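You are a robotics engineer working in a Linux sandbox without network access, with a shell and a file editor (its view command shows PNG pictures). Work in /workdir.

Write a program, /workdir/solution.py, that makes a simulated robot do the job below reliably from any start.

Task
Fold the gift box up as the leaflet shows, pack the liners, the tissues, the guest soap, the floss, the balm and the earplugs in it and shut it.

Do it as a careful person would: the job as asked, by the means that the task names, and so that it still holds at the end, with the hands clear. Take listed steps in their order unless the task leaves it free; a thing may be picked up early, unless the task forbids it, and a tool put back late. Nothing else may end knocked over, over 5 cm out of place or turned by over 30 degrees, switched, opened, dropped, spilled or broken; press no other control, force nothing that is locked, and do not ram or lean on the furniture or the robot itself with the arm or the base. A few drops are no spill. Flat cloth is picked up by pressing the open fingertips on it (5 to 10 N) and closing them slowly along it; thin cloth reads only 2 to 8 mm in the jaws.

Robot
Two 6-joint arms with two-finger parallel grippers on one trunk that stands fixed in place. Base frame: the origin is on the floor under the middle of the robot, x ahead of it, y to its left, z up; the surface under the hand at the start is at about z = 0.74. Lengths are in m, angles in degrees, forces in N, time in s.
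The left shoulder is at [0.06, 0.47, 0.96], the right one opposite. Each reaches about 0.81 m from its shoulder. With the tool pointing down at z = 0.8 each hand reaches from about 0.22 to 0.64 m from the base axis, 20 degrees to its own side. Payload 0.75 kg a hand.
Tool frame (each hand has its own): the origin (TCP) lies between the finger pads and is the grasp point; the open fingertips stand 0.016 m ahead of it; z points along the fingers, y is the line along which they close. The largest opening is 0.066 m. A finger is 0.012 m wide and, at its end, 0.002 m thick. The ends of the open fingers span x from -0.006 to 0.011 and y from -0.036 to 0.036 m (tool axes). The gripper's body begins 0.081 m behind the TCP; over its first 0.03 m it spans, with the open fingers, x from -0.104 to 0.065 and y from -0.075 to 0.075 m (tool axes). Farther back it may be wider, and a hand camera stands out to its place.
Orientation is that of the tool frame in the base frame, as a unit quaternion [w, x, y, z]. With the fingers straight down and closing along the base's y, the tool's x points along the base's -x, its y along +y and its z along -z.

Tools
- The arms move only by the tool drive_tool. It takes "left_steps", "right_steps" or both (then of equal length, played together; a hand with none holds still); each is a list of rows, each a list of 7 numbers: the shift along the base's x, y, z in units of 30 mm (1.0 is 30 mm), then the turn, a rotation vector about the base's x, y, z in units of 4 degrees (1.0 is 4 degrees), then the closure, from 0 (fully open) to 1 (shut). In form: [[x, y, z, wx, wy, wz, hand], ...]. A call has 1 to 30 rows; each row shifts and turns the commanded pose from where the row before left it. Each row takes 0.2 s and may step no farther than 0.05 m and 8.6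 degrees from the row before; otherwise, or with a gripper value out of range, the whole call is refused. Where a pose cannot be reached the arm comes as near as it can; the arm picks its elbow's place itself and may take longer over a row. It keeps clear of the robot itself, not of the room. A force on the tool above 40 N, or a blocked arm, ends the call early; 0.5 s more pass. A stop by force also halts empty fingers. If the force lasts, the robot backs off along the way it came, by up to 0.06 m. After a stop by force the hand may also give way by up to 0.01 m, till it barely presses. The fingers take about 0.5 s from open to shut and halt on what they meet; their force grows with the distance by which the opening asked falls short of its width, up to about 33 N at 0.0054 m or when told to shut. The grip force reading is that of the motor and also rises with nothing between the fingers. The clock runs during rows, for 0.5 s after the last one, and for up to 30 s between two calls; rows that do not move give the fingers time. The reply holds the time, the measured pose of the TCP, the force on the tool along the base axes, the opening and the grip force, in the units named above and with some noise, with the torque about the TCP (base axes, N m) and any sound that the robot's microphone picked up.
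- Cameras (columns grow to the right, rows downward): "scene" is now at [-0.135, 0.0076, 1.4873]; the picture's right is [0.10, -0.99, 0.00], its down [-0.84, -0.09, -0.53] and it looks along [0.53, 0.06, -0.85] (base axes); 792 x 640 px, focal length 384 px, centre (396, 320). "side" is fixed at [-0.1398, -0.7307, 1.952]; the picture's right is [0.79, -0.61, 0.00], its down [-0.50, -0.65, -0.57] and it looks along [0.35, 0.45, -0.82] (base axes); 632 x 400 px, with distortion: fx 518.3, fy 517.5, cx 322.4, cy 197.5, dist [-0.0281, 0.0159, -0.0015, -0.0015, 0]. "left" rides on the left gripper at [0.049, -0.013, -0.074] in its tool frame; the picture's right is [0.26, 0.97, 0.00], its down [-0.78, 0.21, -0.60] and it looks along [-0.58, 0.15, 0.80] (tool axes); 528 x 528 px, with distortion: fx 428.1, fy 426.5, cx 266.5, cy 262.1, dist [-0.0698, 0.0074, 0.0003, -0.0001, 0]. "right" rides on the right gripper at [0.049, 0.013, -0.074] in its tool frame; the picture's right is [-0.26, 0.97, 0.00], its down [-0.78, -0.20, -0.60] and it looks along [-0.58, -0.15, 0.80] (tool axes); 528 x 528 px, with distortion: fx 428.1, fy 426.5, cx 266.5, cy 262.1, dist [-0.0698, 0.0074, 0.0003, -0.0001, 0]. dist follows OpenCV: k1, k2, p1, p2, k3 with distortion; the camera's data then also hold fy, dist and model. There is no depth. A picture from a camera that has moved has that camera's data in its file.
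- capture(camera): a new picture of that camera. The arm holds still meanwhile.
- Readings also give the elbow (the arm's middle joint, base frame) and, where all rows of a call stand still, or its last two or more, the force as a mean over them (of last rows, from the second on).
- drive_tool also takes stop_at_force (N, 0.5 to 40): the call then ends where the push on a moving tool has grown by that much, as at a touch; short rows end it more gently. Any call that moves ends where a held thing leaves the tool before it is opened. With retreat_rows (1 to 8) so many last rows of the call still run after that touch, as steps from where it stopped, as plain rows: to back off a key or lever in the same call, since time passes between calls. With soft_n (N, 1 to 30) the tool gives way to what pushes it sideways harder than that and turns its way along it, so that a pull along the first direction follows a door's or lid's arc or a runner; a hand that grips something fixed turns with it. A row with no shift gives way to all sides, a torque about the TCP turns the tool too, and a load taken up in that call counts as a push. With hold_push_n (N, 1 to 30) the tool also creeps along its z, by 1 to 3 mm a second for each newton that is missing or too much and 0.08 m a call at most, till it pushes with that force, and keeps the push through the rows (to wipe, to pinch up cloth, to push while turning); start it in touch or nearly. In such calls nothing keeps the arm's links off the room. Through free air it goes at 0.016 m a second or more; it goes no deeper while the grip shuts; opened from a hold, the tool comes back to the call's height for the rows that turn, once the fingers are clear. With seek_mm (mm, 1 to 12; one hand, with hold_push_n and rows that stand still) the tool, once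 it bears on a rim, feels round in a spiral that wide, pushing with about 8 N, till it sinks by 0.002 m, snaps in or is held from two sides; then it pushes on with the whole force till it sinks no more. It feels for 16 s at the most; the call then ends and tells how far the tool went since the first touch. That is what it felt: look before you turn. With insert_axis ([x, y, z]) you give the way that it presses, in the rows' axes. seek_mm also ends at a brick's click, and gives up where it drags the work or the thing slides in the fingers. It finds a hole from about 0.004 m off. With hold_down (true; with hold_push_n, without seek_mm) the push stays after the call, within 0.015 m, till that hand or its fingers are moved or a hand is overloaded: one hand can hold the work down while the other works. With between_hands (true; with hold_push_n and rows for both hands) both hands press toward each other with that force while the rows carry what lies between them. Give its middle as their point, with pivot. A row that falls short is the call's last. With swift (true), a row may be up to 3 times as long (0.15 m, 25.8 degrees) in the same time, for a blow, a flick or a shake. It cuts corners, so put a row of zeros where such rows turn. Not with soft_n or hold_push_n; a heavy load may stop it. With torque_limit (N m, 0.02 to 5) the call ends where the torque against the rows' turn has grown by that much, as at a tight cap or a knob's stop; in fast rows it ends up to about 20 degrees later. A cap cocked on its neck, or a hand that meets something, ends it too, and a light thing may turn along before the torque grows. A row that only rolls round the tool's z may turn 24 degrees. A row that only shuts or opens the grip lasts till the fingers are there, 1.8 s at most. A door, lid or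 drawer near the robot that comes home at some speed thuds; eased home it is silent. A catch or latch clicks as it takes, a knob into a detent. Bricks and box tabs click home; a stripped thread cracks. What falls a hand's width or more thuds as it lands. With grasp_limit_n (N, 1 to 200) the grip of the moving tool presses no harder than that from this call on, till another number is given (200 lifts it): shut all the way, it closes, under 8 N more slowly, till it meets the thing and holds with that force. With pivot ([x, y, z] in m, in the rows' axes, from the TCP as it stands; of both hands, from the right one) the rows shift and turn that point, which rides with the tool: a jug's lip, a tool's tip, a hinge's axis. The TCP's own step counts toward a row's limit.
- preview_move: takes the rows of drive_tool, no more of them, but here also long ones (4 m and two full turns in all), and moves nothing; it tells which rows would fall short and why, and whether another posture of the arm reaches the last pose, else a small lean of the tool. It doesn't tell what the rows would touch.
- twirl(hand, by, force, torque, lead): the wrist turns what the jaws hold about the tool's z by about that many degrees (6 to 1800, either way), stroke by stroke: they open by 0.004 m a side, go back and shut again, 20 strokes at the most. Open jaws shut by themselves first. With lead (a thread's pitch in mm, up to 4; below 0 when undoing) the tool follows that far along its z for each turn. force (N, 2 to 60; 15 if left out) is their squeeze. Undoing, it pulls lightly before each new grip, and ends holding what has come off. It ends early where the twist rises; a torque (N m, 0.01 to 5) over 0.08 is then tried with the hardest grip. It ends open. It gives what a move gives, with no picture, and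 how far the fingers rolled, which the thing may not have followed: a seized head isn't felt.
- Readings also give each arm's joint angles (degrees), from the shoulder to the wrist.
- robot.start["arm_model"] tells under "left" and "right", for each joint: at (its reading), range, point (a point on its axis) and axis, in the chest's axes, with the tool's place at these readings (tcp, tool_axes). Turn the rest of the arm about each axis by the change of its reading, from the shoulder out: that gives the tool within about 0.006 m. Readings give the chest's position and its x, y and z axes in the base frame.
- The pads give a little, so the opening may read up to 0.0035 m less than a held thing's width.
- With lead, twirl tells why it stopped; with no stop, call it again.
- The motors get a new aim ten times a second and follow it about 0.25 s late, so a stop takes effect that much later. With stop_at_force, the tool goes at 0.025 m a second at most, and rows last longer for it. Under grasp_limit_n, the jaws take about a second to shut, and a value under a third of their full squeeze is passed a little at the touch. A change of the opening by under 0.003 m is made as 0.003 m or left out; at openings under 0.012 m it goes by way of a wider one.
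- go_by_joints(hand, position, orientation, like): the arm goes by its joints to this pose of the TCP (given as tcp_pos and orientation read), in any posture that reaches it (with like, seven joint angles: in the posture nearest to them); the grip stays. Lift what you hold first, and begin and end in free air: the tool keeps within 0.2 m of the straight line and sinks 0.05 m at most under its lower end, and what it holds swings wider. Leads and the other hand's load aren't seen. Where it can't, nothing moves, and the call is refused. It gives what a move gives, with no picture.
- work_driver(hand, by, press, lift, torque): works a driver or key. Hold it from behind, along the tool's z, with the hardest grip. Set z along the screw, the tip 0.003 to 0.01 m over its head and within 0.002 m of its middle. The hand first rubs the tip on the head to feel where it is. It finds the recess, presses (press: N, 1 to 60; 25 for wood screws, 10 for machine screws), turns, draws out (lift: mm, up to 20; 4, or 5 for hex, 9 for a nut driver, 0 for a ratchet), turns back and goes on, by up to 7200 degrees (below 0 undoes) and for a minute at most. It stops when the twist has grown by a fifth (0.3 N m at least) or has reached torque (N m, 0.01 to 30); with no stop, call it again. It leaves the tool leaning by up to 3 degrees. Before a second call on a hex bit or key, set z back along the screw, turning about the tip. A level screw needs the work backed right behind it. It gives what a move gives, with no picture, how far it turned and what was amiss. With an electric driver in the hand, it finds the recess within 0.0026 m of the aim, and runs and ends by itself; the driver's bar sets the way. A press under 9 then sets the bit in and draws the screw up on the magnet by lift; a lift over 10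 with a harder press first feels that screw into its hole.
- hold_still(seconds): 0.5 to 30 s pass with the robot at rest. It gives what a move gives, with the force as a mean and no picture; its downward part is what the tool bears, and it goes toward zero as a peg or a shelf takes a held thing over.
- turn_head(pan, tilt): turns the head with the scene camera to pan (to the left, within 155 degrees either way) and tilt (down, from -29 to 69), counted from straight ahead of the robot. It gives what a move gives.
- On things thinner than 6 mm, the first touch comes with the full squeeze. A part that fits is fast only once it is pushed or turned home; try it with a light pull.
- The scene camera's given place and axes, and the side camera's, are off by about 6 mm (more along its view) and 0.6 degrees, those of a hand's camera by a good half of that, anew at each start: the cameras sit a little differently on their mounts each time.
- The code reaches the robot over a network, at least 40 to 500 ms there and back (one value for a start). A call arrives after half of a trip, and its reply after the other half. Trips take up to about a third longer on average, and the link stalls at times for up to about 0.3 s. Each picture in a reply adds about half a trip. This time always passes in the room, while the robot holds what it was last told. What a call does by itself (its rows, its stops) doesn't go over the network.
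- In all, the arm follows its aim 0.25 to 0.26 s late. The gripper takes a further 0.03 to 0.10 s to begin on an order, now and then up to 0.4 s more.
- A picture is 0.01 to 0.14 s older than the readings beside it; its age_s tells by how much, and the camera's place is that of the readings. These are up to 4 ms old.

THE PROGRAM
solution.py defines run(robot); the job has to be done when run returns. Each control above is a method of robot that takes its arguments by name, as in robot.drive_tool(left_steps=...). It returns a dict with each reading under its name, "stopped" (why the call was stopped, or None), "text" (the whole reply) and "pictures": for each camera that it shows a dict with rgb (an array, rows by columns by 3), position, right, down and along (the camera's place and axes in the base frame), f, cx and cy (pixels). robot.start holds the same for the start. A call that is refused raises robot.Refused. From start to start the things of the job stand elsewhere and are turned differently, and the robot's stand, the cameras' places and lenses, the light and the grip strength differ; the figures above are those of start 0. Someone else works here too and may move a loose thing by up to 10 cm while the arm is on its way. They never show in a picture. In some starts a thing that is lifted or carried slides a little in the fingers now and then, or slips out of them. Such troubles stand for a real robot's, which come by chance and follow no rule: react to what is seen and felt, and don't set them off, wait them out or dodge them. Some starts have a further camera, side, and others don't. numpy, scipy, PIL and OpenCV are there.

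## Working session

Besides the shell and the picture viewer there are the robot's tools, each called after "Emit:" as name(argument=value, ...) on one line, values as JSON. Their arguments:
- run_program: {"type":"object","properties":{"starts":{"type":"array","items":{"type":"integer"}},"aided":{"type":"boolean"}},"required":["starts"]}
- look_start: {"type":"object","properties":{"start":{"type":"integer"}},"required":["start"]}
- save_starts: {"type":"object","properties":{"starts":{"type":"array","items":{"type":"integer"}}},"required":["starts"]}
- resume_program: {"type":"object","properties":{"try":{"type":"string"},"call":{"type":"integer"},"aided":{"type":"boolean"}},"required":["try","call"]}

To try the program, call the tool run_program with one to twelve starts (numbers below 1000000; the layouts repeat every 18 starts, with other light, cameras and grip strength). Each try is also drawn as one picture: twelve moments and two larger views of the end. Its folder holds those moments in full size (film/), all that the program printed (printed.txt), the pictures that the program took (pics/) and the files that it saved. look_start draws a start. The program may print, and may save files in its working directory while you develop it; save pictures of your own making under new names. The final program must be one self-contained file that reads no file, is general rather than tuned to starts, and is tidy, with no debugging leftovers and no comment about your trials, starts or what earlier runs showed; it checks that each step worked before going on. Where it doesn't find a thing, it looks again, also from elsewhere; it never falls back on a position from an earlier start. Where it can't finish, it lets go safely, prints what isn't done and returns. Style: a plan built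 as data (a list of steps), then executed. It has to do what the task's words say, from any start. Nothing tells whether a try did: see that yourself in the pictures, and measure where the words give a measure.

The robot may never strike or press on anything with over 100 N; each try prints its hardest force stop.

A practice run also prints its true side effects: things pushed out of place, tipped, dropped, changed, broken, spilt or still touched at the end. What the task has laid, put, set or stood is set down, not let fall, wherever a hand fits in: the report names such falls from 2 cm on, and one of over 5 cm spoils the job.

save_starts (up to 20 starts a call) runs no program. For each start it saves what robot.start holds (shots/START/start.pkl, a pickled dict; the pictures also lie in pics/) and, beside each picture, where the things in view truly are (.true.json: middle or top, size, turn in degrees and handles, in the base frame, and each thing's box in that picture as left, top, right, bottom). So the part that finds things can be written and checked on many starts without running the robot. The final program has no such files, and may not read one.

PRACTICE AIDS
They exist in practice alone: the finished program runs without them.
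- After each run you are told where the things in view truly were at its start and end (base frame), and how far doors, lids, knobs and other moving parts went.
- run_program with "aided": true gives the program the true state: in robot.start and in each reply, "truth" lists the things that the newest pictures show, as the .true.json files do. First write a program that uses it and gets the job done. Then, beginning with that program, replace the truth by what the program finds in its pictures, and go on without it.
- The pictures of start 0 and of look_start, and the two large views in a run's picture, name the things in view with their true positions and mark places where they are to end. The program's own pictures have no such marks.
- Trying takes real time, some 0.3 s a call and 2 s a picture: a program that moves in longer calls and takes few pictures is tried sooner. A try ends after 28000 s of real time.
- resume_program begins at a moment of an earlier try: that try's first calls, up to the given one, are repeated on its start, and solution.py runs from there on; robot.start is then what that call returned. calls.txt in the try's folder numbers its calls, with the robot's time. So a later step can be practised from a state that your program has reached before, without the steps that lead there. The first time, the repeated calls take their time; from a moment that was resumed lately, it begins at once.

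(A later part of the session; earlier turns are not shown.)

```bash
cd /workdir; cat src/h_job.py
```

```text
# ------------------------------------------------------------------ the job

CLEAR = TABLE + 0.11        # a TCP this high passes over the walls
BRISK = {'step': 0.042, 'swing': 8.0}
TRIES = 3
LOCKED = {'front': 89.5, 'rim': 81, 'inner': 98, 'front ear+': 89.6, 'front ear-': 89.6}


class Job:
    """What is known of the things on the table, and the work on them."""

    def __init__(self, robot):
        self.body = Body(robot)
        self.robot, self.left, self.right = robot, self.body.left, self.body.right
        self.box = self.tray = None
        self.scene_error = Pose()       # the scene camera's true pose in its given frame
        self.greys = {}                 # each camera's colour cast
        self.goods = {}                 # where they were just seen
        self.packed = set()
        self.taken_at = None            # the grip on the good that is being carried
        self.locked = False

    # ---- looking

    def picture(self, arm=None):
        """A picture of a hand's camera, or else of the scene camera, with the camera's true pose."""
        name = arm.name if arm else 'scene'
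        picture = Picture(self.robot.capture(camera=name)['pictures'][name], self.greys.get(name, (1, 1, 1)))
        if arm:
            picture.arm, picture.joints = arm, arm.refined(arm.joints, picture.given @ arm.drawn_mount.inverse())
        picture.pose = picture.believed = arm.true_pose(picture.joints) @ arm.mount() if arm else picture.given @ self.scene_error
        return picture

    def look_round(self, search, least, thing):
        """Turns the head till a search finds its thing. Gives the thing's pose and the picture."""
        for pan, tilt in ((-5, 55), (-25, 55), (15, 50)):
            self.body.take(self.robot.turn_head(pan=pan, tilt=tilt))
            picture = self.picture()
            pose, match = search(picture)
            if match > least:
                return pose, picture
        raise Trouble(f'the {thing} is not to be seen')

    def survey(self):
        """Finds the flat box, and learns from views of it how the arms and the cameras truly stand."""
        arms, views, fingers = [self.right, self.left], [], {}
        parks = {arm: Pose((0.33, 0.42 * arm.side, 1.02), DOWN) for arm in arms}
        for arm in arms:
            self.body.send_to(arm, parks[arm])
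        blank = first = self.look_round(search_blank, 0.6, 'flat box')[0]
        for arm in arms:
            own = []
            for aim in itertools.islice(survey_aims(arm, blank, own), 14):
                self.move({arm: arm.way_to(aim, TABLE) + [aim] * 2})
                picture = self.picture(arm)
                matches, miss = match_flat(picture, blank, (60, 45, 30, 20, 12, 6, 3, 2)[4 * (len(own) > 1):])
                if miss < 0.4:
                    own.append(picture)
                    views.append((picture, matches))
                    blank = calibrate(arms, views, blank, fingers)
            self.move({arm: arm.way_to(Aim(parks[arm], OPENING), CLEAR)})
            if len(own) < 5:
                raise Trouble(f'the {arm.name} camera does not make out the box')
            fingers[arm] = (own[0], match_fingers(arm, own))
            self.greys[arm.name] = np.median([picture.table_colour(blank) for picture in own], 0)
        blank = calibrate(arms, views, blank, fingers)
        last, scene = self.look_round(search_blank, 0.6, 'flat box')
        if max(np.divide(first.gap(last), (0.009, 4))) > 1 or match_flat(scene, blank, (9, 6, 3, 2))[1] > 0.5:
            raise Trouble('the box was moved')
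        self.scene_error, self.greys['scene'] = scene.given.inverse() @ scene.pose, scene.table_colour(blank)
        self.tray = self.look_round(search_tray, 0.45, 'tray')[0]
        self.box = Box(blank)

    def see(self, expected=None):
        """Lifts the hands off and looks at the box from its front and its back, if need be again from farther off.
        expected has, for each crease that was worked on, its least, likeliest and greatest angle."""
        self.lift(self.left, self.right)
        self.goods, open_lid = {}, 15 < self.box.folds['back'] < 75
        for swing, distance in ((0, 0.36), (15, 0.45)):
            ways = {}
            for arm, heading in ((self.left, -68 - swing), (self.right, 112 - swing)):
                target = self.box.pose([0, -0.12, 0.05] if open_lid and arm is self.right else [0, 0.01, 0.02])
                ways[arm] = arm.way_to(viewing_aim(arm, target, heading, distance), self.height(arm))
            self.move({arm: way + way[-1:] for arm, way in ways.items()}, **BRISK)
            pictures = [self.picture(), self.picture(self.left), self.picture(self.right)]
            fit = self.make_out(pictures, expected or {})
            if fit.share > 0.7:
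                self.box = fit.box.changed({name: max(angle, -10) for name, angle in fit.box.folds.items() if 'ear' in name})
                return self.follow_tray(pictures[0])
        raise Trouble('the box is not to be made out')

    def make_out(self, pictures, expected):
        return make_out(self.box, pictures, expected, LOCKED if self.locked else ())

    def follow_tray(self, picture):
        tray, match = search_tray(picture)
        if match > 0.55 and (tray.gap(self.tray)[0] > 0.012 or abs(wrap(yaw_of(tray) - yaw_of(self.tray), 180)) > 7):
            self.tray = tray

    def find_goods(self, wanted):
        """Finds the goods, wherever they have got to, looking from further places till the wanted one shows."""
        arm = self.left
        for target, heading in ((self.tray.p, -25), (self.box.pose.p, -60), ((self.tray.p + self.box.pose.p) / 2, -40)):
            aim = viewing_aim(arm, target, heading, 0.36, 15)
            self.move({arm: arm.way_to(aim, CLEAR) + [aim]}, **BRISK)
            pictures = [self.picture(), self.picture(arm)]
            found = {name: find_good(good, pictures) for name, good in GOODS.items()}
            fit = fit_box(self.box, pictures[:1], {})
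            if fit.share < 0.65:
                self.see()
            elif fit.box.pose.gap(self.box.pose)[0] > 2 * MM or fit.box.pose.gap(self.box.pose)[1] > 1:
                self.box = Box(fit.box.pose, self.box.folds)
            self.follow_tray(pictures[0])
            self.goods = {name: pose for name, (pose, match) in found.items() if match > 0.42}
            self.packed = self.packed - set(self.goods) | {name for name, pose in self.goods.items() if lies_inside(self.box, pose)}
            if wanted in self.goods:
                return
        raise Trouble(f'the {wanted} is not to be seen')

    def moved_since(self, name):
        """From close by: the slight motion that takes a good from where it was seen to where it lies."""
        seen = self.goods[name]
        pose, match = find_good(GOODS[name], [self.picture(self.left)], seen.p)
        twist = 0 if name == 'balm' else wrap(yaw_of(pose) - yaw_of(seen), 90 if name == 'floss' else 180)
        if match > 0.55 and seen.gap(pose)[0] < 0.012 and abs(twist) < 15:
            return about(seen.p, UP, twist).shifted(pose.p - seen.p)
        return None

    # ---- moving

    def move(self, ways, **options):
        self.body.move(ways, **options)

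    def other(self, arm):
        return self.left if arm is self.right else self.right

    def height(self, arm):
        """How high a TCP has to be to pass over the box. Only the right hand goes beyond its back wall."""
        points = self.box.raised_points()
        if arm is self.left:
            points = points[points[:, 1] > self.box.pose.p[1] - 0.11]
        return max(CLEAR, points[:, 2].max(initial=0) + 0.045)

    def lift(self, *arms):
        """Takes hands straight up, clear of the box, and makes sure where they are told to be."""
        ways = {}
        for arm in arms:
            aim = arm.aim.pushing((0, 0, 0))
            if aim.pose.p[2] < self.height(arm) - 0.005:
                ways[arm] = [(aim.shifted(UP * 0.01), 0.005), aim.shifted(UP * max(0.011, self.height(arm) - aim.pose.p[2]))]
        if ways:
            self.move(ways)
        for arm in arms:
            if not arm.sure:
                with contextlib.suppress(self.robot.Refused):
                    self.body.send_to(arm, arm.forward(arm.joints).shifted(UP * 0.015))

    def aside(self, arm):
        self.move({arm: arm.way_to(Aim(Pose((0.33, self.box.pose.p[1] + 0.44 * arm.side, TABLE + 0.2), DOWN), 0.04), self.height(arm))}, **BRISK)

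    def press(self, arm, aim, force, height=CLEAR):
        self.move({arm: arm.way_to(aim, height) + [(aim.shifted(UP * 0.01), 0.02), (aim, 0.004), aim.shifted(-UP * MM).pushing(-UP * force)]}, **BRISK)

    def hold(self, arm, spots, way, boxes=(), force=18):
        """Presses the box down at one of the spots, out of the way that the other hand will go."""
        card = np.vstack([box.raised_points() for box in (self.box, *boxes)])
        self.press(arm, holding_aim(arm, [(self.box.pose([x * MM, y * MM, CARD]), gap * MM) for x, y, gap in spots], way, card), force)

    def pinch(self, arm, grip, force=0.0):
        """Closes the fingers on a wall and bears down on it."""
        shut = grip.opened(0)
        self.move({arm: arm.way_to(grip, self.height(arm)) + [(grip, 0.015)] + [shut] * 4 + [shut.pushing(-UP * force)]}, grasp_limit_n=200, **BRISK)

    def unpinch(self, arm, gap=0.032):
        aim = arm.aim.pushing((0, 0, 0))
        self.move({arm: [aim] + [aim.opened(gap)] * 3 + [aim.opened(gap).shifted(UP * 0.05)]})

    def against(self, worker, way, **options):
        """Moves one hand while the other, which holds the box, pushes against it."""
        holder = self.other(worker)
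        rest = holder.aim.pushing(holder.aim.push * UP)
        counter = [rest.pushing(rest.push - 0.7 * aim_of(leg).push * [1, 1, 0]) for leg in way]
        self.move({worker: way, holder: counter}, **options)

    def approach(self, arm, way, height=None):
        self.move({arm: arm.way_to(aim_of(way[0]), height or self.height(arm))}, **BRISK)

    def work(self, arm, way, height=CLEAR, **options):
        self.approach(arm, way, height)
        self.against(arm, way, **options)

    def bring(self, x, y):
        """Slides the box over the table to where the next fold is within reach, unless it is there."""
        goal = on_table(x, y, 0)
        for attempt in range(TRIES + 1):
            distance, angle = self.box.pose.gap(goal)
            flat = self.box.folds['front'] < 8
            skew = angle > 4 + attempt and (flat or self.locked)
            if distance < 0.01 + 0.003 * attempt and not skew:
                return
            if attempt == TRIES:
                raise Trouble('the box does not slide')
            if self.locked:
                self.carry(goal)
            elif skew:
                self.drag(goal)
            else:
                self.slide(Pose(goal.p, self.box.pose.R))
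            self.see()

    def drag(self, goal):
        """Turns and slides the box with a fingertip on each end."""
        ways = {}
        for arm, along in ((self.left, 0.15), (self.right, -0.17)):
            spot = rot_z(np.clip(-yaw_of(self.box.pose) / 2, -25, 25)) @ [0, along, CARD]
            start, end = self.box.pose(spot), goal(spot)
            R = reaching_axes(arm, max(start, end, key=lambda point: np.linalg.norm(point - arm.shoulder)), 6)
            self.press(arm, fingertip_at(start, R), 8)
            ways[arm] = [fingertip_at(self.box.pose.toward(goal, share)(spot) - UP * MM, R, push=3 * unit(end - start) - 8 * UP)
                         for share in (0.1, 0.4, 0.7, 1.0, 1.0)]
        self.move(ways, step=0.01)
        self.box = Box(goal, self.box.folds)

    def slide(self, goal):
        """Slides the box under a hand that presses on its floor."""
        arm, shift = self.right, goal.p - self.box.pose.p
        self.aside(self.left)
        self.hold(arm, [(0, -20, 60), (0, -45, 50), (0, -55, 35)], [self.left.aim], force=10)
        start = arm.aim.pushing(-UP * 9)
        self.move({arm: [start] + [start.shifted(shift).pushing(start.push + 4 * unit(shift))] * 3}, step=0.01)
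        self.box = Box(goal, self.box.folds)

    def carry(self, goal):
        """Slides the box by its far side."""
        arm = self.right
        self.aside(self.left)
        self.pinch(arm, side_grip(self.box, arm, 1, 0, -10))
        self.move({arm: [Aim(goal @ self.box.pose.inverse() @ arm.aim.pose, 0, unit(goal.p - self.box.pose.p))] * 2}, step=0.012)
        self.unpinch(arm)
        self.box = Box(goal, self.box.folds)

    def beside_tray(self, room, nearest):
        """The y of a box that has so much room toward the tray."""
        return min(nearest, self.tray(block_points(TRAY_SIZE, 1))[:, 1].min() - room)

    # ---- folding

    def pry_side(self, s):
        self.bring(0.372 - 0.043 * s, -0.23)
        arm, across = self.right, self.box.pose.R[:, 0]
        touch, press, flick = pry_ways(self.box, s)
        self.hold(self.left, [(-s * 10, 62, 60), (-s * 40, 102, 60)], touch + flick)
        self.work(arm, touch)
        miss = UP * (arm.pose.p - arm.aim.pose.p)
        self.against(arm, shifted(press, miss))
        miss += across * np.clip(across @ (arm.pose.p - arm.aim.pose.p), -1.5 * MM, 1.5 * MM)
        self.against(arm, shifted(flick, miss))
        self.see({'side' + SIGN[s]: (0, 8, 40)})

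    def fold_side(self, s):
        self.bring(0.372 - 0.043 * s, -0.23)
        way = side_way(self.box, s)
        self.hold(self.left, [(-s * 40, 102, 60), (-s * 55, 158, 60)], way)
        self.work(self.right, way)
        self.see({'side' + SIGN[s]: (0, 86, 100), 'front ear' + SIGN[s]: (-25, -10, 5), 'back ear' + SIGN[s]: (-25, -10, 5)})

    def fold_ear(self, end, s):
        self.bring(0.372, -0.225)
        name = end + ' ear' + SIGN[s]
        fold = ear_way(self.box, self.right, end, s) if self.box.folds[name] < 58 else []
        squeeze = squeeze_way(self.box, end, s)
        self.hold(self.left, [(0, 55, 60), (-s * 30, 102, 60)] if end == 'back' else [(-s * 55, 158, 60), (-s * 72, 165, 35)], fold + squeeze)
        if fold:
            self.work(self.right, fold)
        self.work(self.right, squeeze, TABLE + 0.08, grasp_limit_n=15)
        self.see({name: (-20, 86, 125), 'side' + SIGN[s]: (55, 78, 95)})

    def raise_front(self):
        self.bring(0.372, -0.225)
        up, down = tilt_ways(self.box, self.right)
        crease = Crease(self.box, 'front')
        boxes = [Box(about(crease.origin, crease.axis, -angle) @ self.box.pose, {**self.box.folds, 'front': angle}) for angle in (25, 50, 64)]
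        self.hold(self.left, [(0, 106, 24)], up, boxes)
        self.work(self.right, up, grasp_limit_n=200)
        self.lift(self.left)
        self.aside(self.left)
        self.move({self.right: down})
        self.see({'front': (0, 28, 45), 'side+': (70, 88, 95)})

    def curl_top(self):
        way = curl_way(self.box)
        self.aside(self.left)
        self.approach(self.right, way)
        self.move({self.right: way})
        self.see({'front': (5, 20, 45), 'rim': (0, 56, 85)})

    def lock_front(self):
        self.bring(0.33, self.beside_tray(0.113, -0.13))
        left, right, pose, heard = self.left, self.right, self.box.pose, self.body.clicks
        self.press(right, fingertip_at(pose([0, -0.045, CARD]), hand_axes(pose.R[:, 0], -pose.R[:, 1] * 28), gap=0.04), 14)
        lean, up, down = lock_ways(self.box)
        self.work(left, lean, self.height(left))
        rest = right.aim.pushing(right.aim.push * UP)
        self.move({left: up + down, right: [rest] * len(up) + [rest.pushing(-UP * force) for force in (11, 7, 3)]}, grasp_limit_n=8)
        squeezed = self.squeeze_walls()
        self.move({left: [left.aim.opened(0.016)] * 4 + [left.aim.opened(0.03), left.aim.opened(0.03).shifted(UP * 0.07)]})
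        if squeezed and self.body.clicks < heard + 2:
            self.press(left, fingertip_at(pose([0, 0.0695, 0.054]), hand_axes(pose.R[:, 0], -pose.R[:, 0] * 20)), 10, TABLE + 0.08)
        self.see({'front': (10, 90, 95), 'rim': (40, 82, 110), 'inner': (0, 97, 115), 'side+': (70, 90, 95), 'side-': (70, 90, 95)})
        self.locked = self.body.clicks > heard and self.box.folds['front'] > 83
        if self.locked:
            self.box = self.box.changed(LOCKED)

    def squeeze_walls(self):
        """Works the inner wall's tabs over the floor to their slots. The pads cling to the card, so it goes by stages.
        Tells whether the two walls have come together."""
        arm = self.left
        for stage in range(8):
            gap = arm.gap
            if stage:
                self.move({arm: [arm.aim.opened(gap + 0.003)] * 2 + [astride_aim(self.box, gap + 0.003)] * 2})
            rolls = np.linspace(0, 8 if gap > 0.02 else 4, 5)
            self.move({arm: [astride_aim(self.box, max(gap - 0.003 * k, 0.009), roll).opened(0) for k, roll in enumerate(rolls)]}, grasp_limit_n=200)
            if arm.gap < 0.012 and gap - arm.gap < 0.002:
                break
        return arm.gap < 0.012

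    def bring_for_lid(self):
        self.bring(0.397, self.beside_tray(0.113, -0.13))

    def raise_back(self):
        self.bring_for_lid()
        left, right = self.left, self.right
        tip, take, held, swing = raise_ways(self.box, side_grip(self.box, left, -1, -0.02, 30))
        self.move({left: left.way_to(aim_of(tip[0]), CLEAR) + tip, right: right.way_to(take[0], CLEAR)}, grasp_limit_n=200)
        self.take_card(take)
        self.move({left: held, right: swing})
        self.move({left: [left.aim.pushing(-UP * 8 - self.box.pose.R[:, 0] * 4)] * 2})
        self.unpinch(left)
        self.see({'back': (0, 30, 55), 'lid': (-5, 10, 30)})

    def take_card(self, way):
        self.move({self.right: way}, grasp_limit_n=200)
        if self.right.gap < 0.8 * MM:
            raise Trouble('the card is not between the fingers')

    def fold_wing(self, s):
        self.bring_for_lid()
        name, slope = 'wing' + SIGN[s], np.clip(self.box.slope, 29, 36)
        standing = self.box.folds[name] > 58
        take, roll = ([], []) if standing else wing_ways(self.box, s, slope)
        enter, squeeze = wing_squeeze_ways(self.box if standing else self.box.sloped(slope).changed({name: 68}), s)
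        self.hold(self.left, [(0, -20, 60), (0, 10, 60)], take + roll + enter + squeeze, force=20)
        if not standing:
            self.approach(self.right, take)
            self.take_card(take)
            self.move({self.right: roll})
        self.move({self.right: self.right.way_to(enter[0], self.height(self.right) if standing else TABLE) + enter}, **BRISK)
        self.move({self.right: squeeze})
        self.see({name: (0, 91, 110), 'back': (5, 26, 45), 'lid': (-5, 8, 25)})

    def fold_flap(self):
        self.bring_for_lid()
        take, swing = flap_ways(self.box)
        self.hold(self.left, [(0, 30, 60), (-55, 25, 30), (55, 25, 30)], take + swing, force=15)
        self.approach(self.right, take)
        self.take_card(take)
        self.move({self.right: swing})
        self.see({'flap': (-20, 70, 95), 'back': (0, 18, 40), 'lid': (-5, 6, 25)})

    # ---- packing

    def pack(self, name):
        arm = self.left
        self.bring(0.325, self.beside_tray(0.1, -0.11))
        if name not in self.goods:
            self.aside(self.right)
            self.find_goods(name)
        if name in self.packed:
            return
        take, put = self.go_over(name)
        shut = take.opened(0)
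        self.move({arm: [take.backed(0.05), take.backed(0.035), (take, 0.012), take] + [shut] * 6}, grasp_limit_n=18)
        self.taken_at = take
        self.check_grip(name)
        self.move({arm: [(shut.shifted(UP * 0.02), 0.01)] + arm.way_to(put.opened(0), TABLE + 0.095)})
        self.check_grip(name)
        self.set_down(put)
        self.find_goods(name)

    def go_over(self, name):
        """Brings the left hand over a good, following it if it is moved. Gives the aims that take it and set it down."""
        arm = self.left
        for _ in range(TRIES):
            others = [pose(block_points(GOODS[other].size)) for other, pose in self.goods.items() if other != name]
            limit = max(0.52, self.tray(block_points(TRAY_SIZE, 1))[:, 0].max() + 0.02)
            take, put = carrying_aims(arm, name, self.goods[name], free_place(self.box, name, others), np.vstack([self.box.raised_points(), *others]), limit)
            hover = take.backed(0.06).opened(OPENING)
            self.move({arm: arm.way_to(hover, hover.pose.p[2] + 0.02) + [hover] * 2})
            motion = self.moved_since(name)
            if motion:
                return Aim(motion @ take.pose, take.gap), put
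            self.find_goods(name)
        raise Trouble(f'the {name} does not show from close by')

    def check_grip(self, name):
        if self.left.gap < 0.012:
            raise Trouble(f'the {name} is not in the fingers')

    def set_down(self, aim):
        arm = self.left
        shut, loose = aim.opened(0), aim.opened(min(arm.gap + 0.008, OPENING))
        self.move({arm: [(shut.shifted(UP * 0.01), 0.015), (shut.pushing(-UP * 2), 0.005), shut.pushing(-UP * 2)]})
        self.taken_at = None
        self.move({arm: [loose] * 4 + [(loose.backed(0.03), 0.01), loose.backed(0.07)]}, grasp_limit_n=200)

    def shut(self):
        if self.goods:
            self.see()
        left, right, grip = self.left, self.right, front_grip(self.box)
        self.pinch(left, grip, 6)
        lift, pinch, lower, free = shut_ways(self.box)
        self.approach(right, lift)
        self.move({right: lift})
        self.move({right: pinch})
        forward = self.box.pose.R[:, 1]
        self.move({left: [grip.opened(0)] + [grip] * 3 + [grip.shifted(UP * 0.04 + forward * 0.005), grip.shifted(UP * 0.08 + forward * 0.28)]})
        for way in (lower[:6], lower[6:9], lower[9:14], lower[14:]):
            self.move({right: way})
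            if np.linalg.norm(right.pose.p - right.aim.pose.p) > 0.014:
                raise Trouble('the lid catches on the walls')
        self.move({right: free})
        self.see({'back': (10, 89, 95), 'lid': (0, 90, 98), 'flap': (30, 88, 100), 'wing+': (0, 90, 100), 'wing-': (0, 90, 100)})

    def let_go(self):
        """Sets a carried good down where it was taken, opens the hands and draws them back."""
        for arm in self.body.arms.values():
            self.body.start_afresh(arm)
        if self.taken_at and self.left.gap > 0.012:
            take, self.taken_at = self.taken_at, None
            self.move({self.left: self.left.way_to(take.opened(0), TABLE + 0.095)})
            self.set_down(take)
        self.taken_at = None
        for arm in self.body.arms.values():
            if self.box and arm.aim.pose.p[2] < self.height(arm):
                loose = arm.aim.opened(min(arm.gap + 0.02, OPENING))
                self.move({arm: [loose] * 3 + [(loose.backed(0.05), 0.01)]}, grasp_limit_n=200)

    def recover(self):
        """After a mishap: lets go and looks at everything afresh. Tells whether the work can go on."""
        for _ in range(TRIES):
            with contextlib.suppress(Trouble, self.robot.Refused):
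                self.let_go()
                if self.box:
                    self.see({name: (-20, angle, 125) for name, angle in self.box.folds.items()
                              if name != 'floor' and not (self.locked and name in LOCKED)})
                return True
        return False
```

```bash
cd /workdir; cat src/i_plan.py src/x_dev.py; cat lg l1
```

```text
# ----------------------------------------------------------------- the plan

Step = namedtuple('Step', 'words action arguments done')


def folded(**ranges):
    return lambda job: all(low <= job.box.folds[name] <= high for name, (low, high) in ranges.items())


def make_plan():
    plan = [Step('find the box and the tray', Job.survey, (), lambda job: job.box is not None)]
    ends = ((1, 'far'), (-1, 'near'))
    for s, end in ends:
        plan += [Step(f'lift the {end} side off the table', Job.pry_side, (s,), folded(**{'side' + SIGN[s]: (4, 110)})),
                 Step(f'fold the {end} side up', Job.fold_side, (s,), folded(**{'side' + SIGN[s]: (72, 110)}))]
    plan += [Step(f'fold the {end} {wall} ear in', Job.fold_ear, (wall, s), folded(**{f'{wall} ear' + SIGN[s]: (80, 125)}))
             for wall in ('back', 'front') for s, end in ends]
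    plan += [Step('bend the front wall up', Job.raise_front, (), folded(front=(17, 100))),
             Step('fold the wall top over', Job.curl_top, (), folded(rim=(35, 120))),
             Step('press the inner wall down till its tabs click', Job.lock_front, (), lambda job: job.locked),
             Step('bend the back wall up', Job.raise_back, (), lambda job: job.box.slope > 22)]
    plan += [Step(f'fold the {end} wing in', Job.fold_wing, (s,), folded(**{'wing' + SIGN[s]: (86.5, 115)})) for s, end in ends]
    plan += [Step('fold the flap in', Job.fold_flap, (), folded(flap=(62, 110)))]
    plan += [Step(f'pack the {name}', Job.pack, (name,), lambda job, name=name: name in job.packed) for name in GOODS]
    plan += [Step('shut the lid', Job.shut, (), folded(**{'back': (84, 96), 'lid': (85, 98), 'wing+': (70, 110), 'wing-': (70, 110)}))]
    return plan


def carry_out(job, step):
    """Works at a step till it is seen to be done. Tells whether it is."""
    for _ in range(TRIES):
        if step.done(job):
            return True
        try:
            step.action(job, *step.arguments)
        except (Trouble, job.robot.Refused) as trouble:
            print(f'{step.words}: {trouble}')
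            if not job.recover():
                return False
    return step.done(job)


def run(robot):
    job, plan = Job(robot), make_plan()
    for number, step in enumerate(plan):
        if not carry_out(job, step):
            print('Not done: ' + '; '.join(left.words for left in plan[number:]))
            return
    print('The box is folded, packed and shut.')

# ---- development harness
import pickle, os, time, sys
np.set_printoptions(precision=1, suppress=True, linewidth=200)
_log = None
def log(*a):
    global _log
    _log = _log or open('log.txt', 'w')
    _log.write(' '.join(map(str, a)) + '\n'); _log.flush()

class Counting:
    def __init__(self, robot, n=0):
        self.robot, self.n, self.start, self.Refused, self.truth = robot, n, robot.start, robot.Refused, None
    def __getattr__(self, name):
        def call(**k):
            r = getattr(self.robot, name)(**k); self.n += 1
            if 'truth' in r: self.truth = r['truth']
            odd = [l for l in r.get('text', '').splitlines() if not re.match(r'(clock|left|right|chest|head pan|stops so far)', l)]
            big = ['%s%s' % (k[0], np.round(r[k + '_wrist_force']).astype(int)) for k in ('left', 'right') if np.linalg.norm(r.get(k + '_wrist_force', 0)) > 33]
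            if big and name == 'drive_tool': log('   F#%d' % self.n, *big)
            if odd and name != 'capture': log('   #%d %s:' % (self.n, name), ' | '.join(odd)[:300])
            return r
        return call

def unplain(o):
    if isinstance(o, tuple) and len(o) and isinstance(o[0], str) and o[0] == 'Pose': return Pose(o[1], o[2])
    if isinstance(o, tuple) and len(o) and isinstance(o[0], str) and o[0] == 'Box': return Box(unplain(o[1]), o[2])
    if isinstance(o, tuple) and len(o) and isinstance(o[0], str) and o[0] == 'Aim': return Aim(unplain(o[1]), o[2], o[3])
    if isinstance(o, dict): return {k: unplain(v) for k, v in o.items()}
    return o

SHORT = {'front wall': 'front', 'wall top': 'rim', 'inner wall': 'inner', 'back wall': 'back', 'lid': 'lid', 'lid flap': 'flap'}
for _w, _s in (('left', '+'), ('right', '-')):
    SHORT.update({_w + ' side': 'side' + _s, _w + ' front ear': 'front ear' + _s, _w + ' back ear': 'back ear' + _s, _w + ' lid wing': 'wing' + _s})

def tip(arm, finger=0):
    return arm.pose([FINGERTIP[0], finger * arm.gap / 2, FINGERTIP[2]])

def box_from_truth(T, box):
    folds = {SHORT[n[9:]]: t['now'] for n, t in T.items() if 'now' in t}
    new = box.changed(folds); b = T.get('gift box')
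    if b:
        pts = [(SHORT[n[9:]], np.array(t['centre'])) for n, t in T.items() if 'now' in t]
        fr = Box(Pose(), new.folds).frames()
        def mid(n): o = PANELS[n][3]; return fr[n]((o.min(0) + o.max(0)) / 2)
        pts = [(mid(n), c) for n, c in pts if n in ('front', 'back', 'lid', 'flap', 'side+', 'side-', 'rim')] + [(np.zeros(3), np.array(b['centre']))] * 2
        y0 = wrap(b['yaw'] + 180)
        x = least_squares(lambda v: np.r_[np.concatenate([(on_table(*v)(m) - c)[:2] / MM for m, c in pts]), v[2] - y0], [*b['centre'][:2], y0], loss='soft_l1').x
        new.pose = on_table(*x)
    return new, folds

def good_from_truth(t):
    return Pose((*t['centre'][:2], t['foot_top_z'][0]), rot_z(t['yaw'] - (0 if t['name'] == 'floss' else 90)))

def clearance(a, b):
    A, B = hand_points(a), hand_points(b)
    C = np.vstack([A, B]); C2 = C[(C[:, 1] > -.25) & (C[:, 1] < .05)]
    return round(cKDTree(A).query(B, distance_upper_bound=.1)[0].clip(0, .1).min() / MM), round(deck_clearance(C) / MM), round((.54 + .577 * (C2[:, 2] - TABLE) - C2[:, 0]).min(initial=.1) / MM)

def plain(o):
    if isinstance(o, Pose): return ('Pose', o.p, o.R)
    if isinstance(o, Aim): return ('Aim', plain(o.pose), o.gap, o.push)
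    if isinstance(o, Box): return ('Box', plain(o.pose), o.folds)
    if isinstance(o, dict): return {k: plain(v) for k, v in o.items()}
    return o

def show_folds(f): return ' '.join('%s %.0f' % (k.replace('front ear', 'fe').replace('back ear', 'be'), v) for k, v in f.items() if abs(v) > 0.5)

class Watching:
    """Logs clearances, stops and records pictures."""
    check = True
    def move(self, ways, **o):
        if self.check:
            n = max(len(w) for w in ways.values()); cs = []; prev = None
            for i in range(n):
                g = lambda arm: aim_of(ways[arm][min(i, len(ways[arm]) - 1)]) if arm in ways else arm.aim
                now = (g(self.left), g(self.right)); prev = prev or (self.left.aim, self.right.aim)
                k = int(max(a.pose.gap(b.pose)[0] for a, b in zip(prev, now)) / .05) + 1
                cs.append(np.min([clearance(*[a.toward(b, (m + 1) / k) for a, b in zip(prev, now)]) for m in range(k)], 0)); prev = now
            cs = np.array(cs)
            if cs.min() < 12: log('   CLOSE hands/deck', cs.min(0), 'at', cs.argmin(0), 'of', n, 'in', self.where())
            for arm, w in ways.items():
                bad = [i for i, a in enumerate(w) if not arm.reaches(aim_of(a).pose)]
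                if bad: log('   UNREACHABLE', arm.name, bad, 'of', len(w), 'in', self.where())
        self.body.move(ways, **o)
    def where(self):
        import traceback
        return '/'.join(f.name for f in traceback.extract_stack()[-6:-2] if f.name not in ('run', 'carry_out', '<module>', 'dev_run'))

class DevJob(Watching, Job):
    check = False
    offset = Pose()
    def __init__(self, robot):
        Job.__init__(self, Counting(robot)); self.T = {}; self.shots = []
    def picture(self, arm=None):
        p = Job.picture(self, arm); self.T.update({t['name']: t for t in self.robot.truth or []}); self.shots.append(p); return p
    def record(self, kind, pictures, **more):
        pics = [dict(png=cv2.imencode('.png', p.rgb.astype(np.uint8))[1].tobytes(), pose=plain(p.pose), arm=p.arm and p.arm.name, focal=p.focal, grey=p.grey, centre=p.centre, dist=p.dist) for p in pictures]
        goods = {n: (self.offset @ good_from_truth(self.T[n])) for n in GOODS if n in self.T}
        pickle.dump(dict(kind=kind, pics=pics, goods=plain(goods), T=dict(self.T), tray=plain(self.tray), hands={a.name: plain(Aim(a.pose, a.gap)) for a in (self.left, self.right)}, **plain(more)), open('see_%03d.pkl' % self.robot.n, 'wb'))
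    def survey(self):
        Job.survey(self)
        if self.T:
            true, _ = box_from_truth(self.T, self.box); self.offset = self.box.pose @ true.pose.inverse()
            log('surveyed', self.box.pose.p[:2] / MM, round(yaw_of(self.box.pose), 1), 'off', (self.box.pose.p - true.pose.p)[:2] / MM, round(yaw_of(self.offset), 1), 'tray', self.tray.p[:2] / MM, round(yaw_of(self.tray)), '\n  ', self.left.errors, '\n  ', self.right.errors, 'scene', to_vector(self.scene_error.R), self.scene_error.p / MM)
        self.record('survey', self.shots[-1:], true=self.box)
    def truth_now(self):
        true, folds = box_from_truth(self.T, self.box); true.pose = self.offset @ true.pose
        return true, folds
    def see(self, expected=None):
        self.T = {}; self.shots = []; Job.see(self, expected)
    def make_out(self, pictures, expected):
        prior = self.box; t = time.process_time(); fit = Job.make_out(self, pictures, expected); t = time.process_time() - t
        b = fit.box; true, fresh = box_from_truth(self.T, b); true.pose = self.offset @ true.pose if 'gift box' in self.T else b.pose
        for p in pictures: p.pose = p.believed
        self.record('box', pictures, prior=prior, expected=expected, true=true, fresh=list(fresh), fit=b, locked=self.locked)
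        short = lambda n: n.replace('front ear', 'fe').replace('back ear', 'be')
        miss = (b.pose.p - true.pose.p)[:2] / MM
        log('  see #%d t%.0f q%.2f%s' % (self.robot.n, self.body.reply['clock'], fit.share, ' %.0fs' % t * (t > 2.5)), '%.0f,%.0f,%.0f' % (*b.pose.p[:2] / MM, yaw_of(b.pose)), ('OFF%s' % miss) * int(np.abs(miss).max() > 2.5),
            *['%s %.0f%s' % (short(n), v, '(%.0f!)' % fresh[n] if n in fresh and abs(fresh[n] - v) > 3.5 else '') for n, v in b.folds.items()
              if (n in expected and len(expected) < 8) or abs(v - prior.folds[n]) > 4 or abs(fresh.get(n, v) - v) > 5])
        return fit
    def find_goods(self, wanted):
        self.shots = []
        try: Job.find_goods(self, wanted)
        finally:
            self.record('goods', self.shots[-2:], true=self.box, found=self.goods)
            bad = ['%s%s' % (n, np.round((p.p - (self.offset @ good_from_truth(self.T[n])).p)[:2] / MM)) for n, p in self.goods.items() if n in self.T and p.gap(self.offset @ good_from_truth(self.T[n]))[0] > .005]
            log('  goods #%d t%.0f in %d' % (self.robot.n, self.body.reply['clock'], len(self.packed)), *['MISSING ' + n for n in GOODS if n not in self.goods], *bad,
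                *([np.round(self.box.pose.inverse()(self.goods[wanted].p)[:2] / MM)] if wanted in self.packed and wanted in self.goods else []))
    def moved_since(self, name):
        motion = Job.moved_since(self, name); self.record('hover', self.shots[-1:], name=name, true=self.box)
        if not motion: log('  NOT AT HOVER', name)
        return motion
    def note(self, tag, cams=(None,), only=(), arms='lr'):
        L, R = self.left, self.right; self.T = {}
        for c in cams: self.picture(c)
        b, f = self.truth_now()
        I = lambda v: np.round(v).astype(int)
        log('    ', tag, '#%d' % self.robot.n, *['%s e%s F%s g%.0f/%.0f' % (a.name[0], I((a.pose.p - a.aim.pose.p) / MM), I(a.force), a.gap / MM, a.aim.gap / MM) for a in (L, R) if a.name[0] in arms], '|', I((b.pose.p - self.box.pose.p)[:2] / MM), round(yaw_of(b.pose) - yaw_of(self.box.pose)), show_folds({n: v for n, v in f.items() if not only or n in only}), '\n')
        return b
    def save(self, name):
        S = dict(n=self.robot.n, arms={k: dict(a.__dict__) for k, a in self.body.arms.items()}, job={k: getattr(self, k) for k in ('box', 'tray', 'scene_error', 'goods', 'locked', 'offset', 'greys', 'packed')})
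        pickle.dump(plain(S), open('%s.state' % name, 'wb'))

def resume(robot, path, kind=DevJob):
    S = unplain(pickle.load(open('/workdir/runs/' + path + '.state', 'rb')))
    j = kind(robot); j.robot.n = S['n']; j.__dict__.update(S['job'])
    for k, a in j.body.arms.items(): a.__dict__.update(S['arms'][k])
    return j

def dev_run(job, first=0, last=99):
    global print
    print = log
    for i, step in list(enumerate(make_plan()))[first:last]:
        log('== %d %s (#%d)' % (i, step.words, job.robot.n)); job.save('s%02d' % i)
        if not carry_out(job, step._replace(action=getattr(type(job), step.action.__name__))): log(' GAVE UP'); job.save('end'); return
    job.save('s%02d' % (i + 1)); log('END #%d' % job.robot.n)

def revive(robot, run, state, see):
    """State from a step's start, brought up to date with the robot as it stands."""
    j = resume(robot, run + '/' + state); j.body.take(robot.start); j.robot.n = see
    j.box = unplain(pickle.load(open('/workdir/runs/%s/see_%03d.pkl' % (run, see), 'rb'))['fit'])
    for a in j.body.arms.values(): a.sure = False; a.told = a.forward(a.joints); j.body.start_afresh(a); a.aim.gap = OPENING
    j.lift(j.left, j.right)
    return j
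#!/bin/bash
# lg [n newest runs]: short logs
for d in $(ls -d /workdir/runs/* | sort | tail -${1:-1}); do echo "#### $(basename $d)"; grep -v '^   \[' $d/log.txt | sed -e 's/; the commanded pose is now the measured one//' -e 's/ (the readings are from after the stop)//' -e 's/the force on the tool passed its limit/FORCE/' | grep -v 'an arm was stopped' | awk '/^==/{printf "\n%s %s %s:", $1,$2,$NF; next} {sub(/^ +see /," | "); printf "%s", $0} END{print ""}' | tr -s ' ' | cut -c1-${W:-900}; done
#!/bin/bash
d=$(ls -d /workdir/runs/* | sort | tail -1); basename $d; grep -v '^$' $d/log.txt | tr -s ' ' | cut -c1-${W:-250}
```

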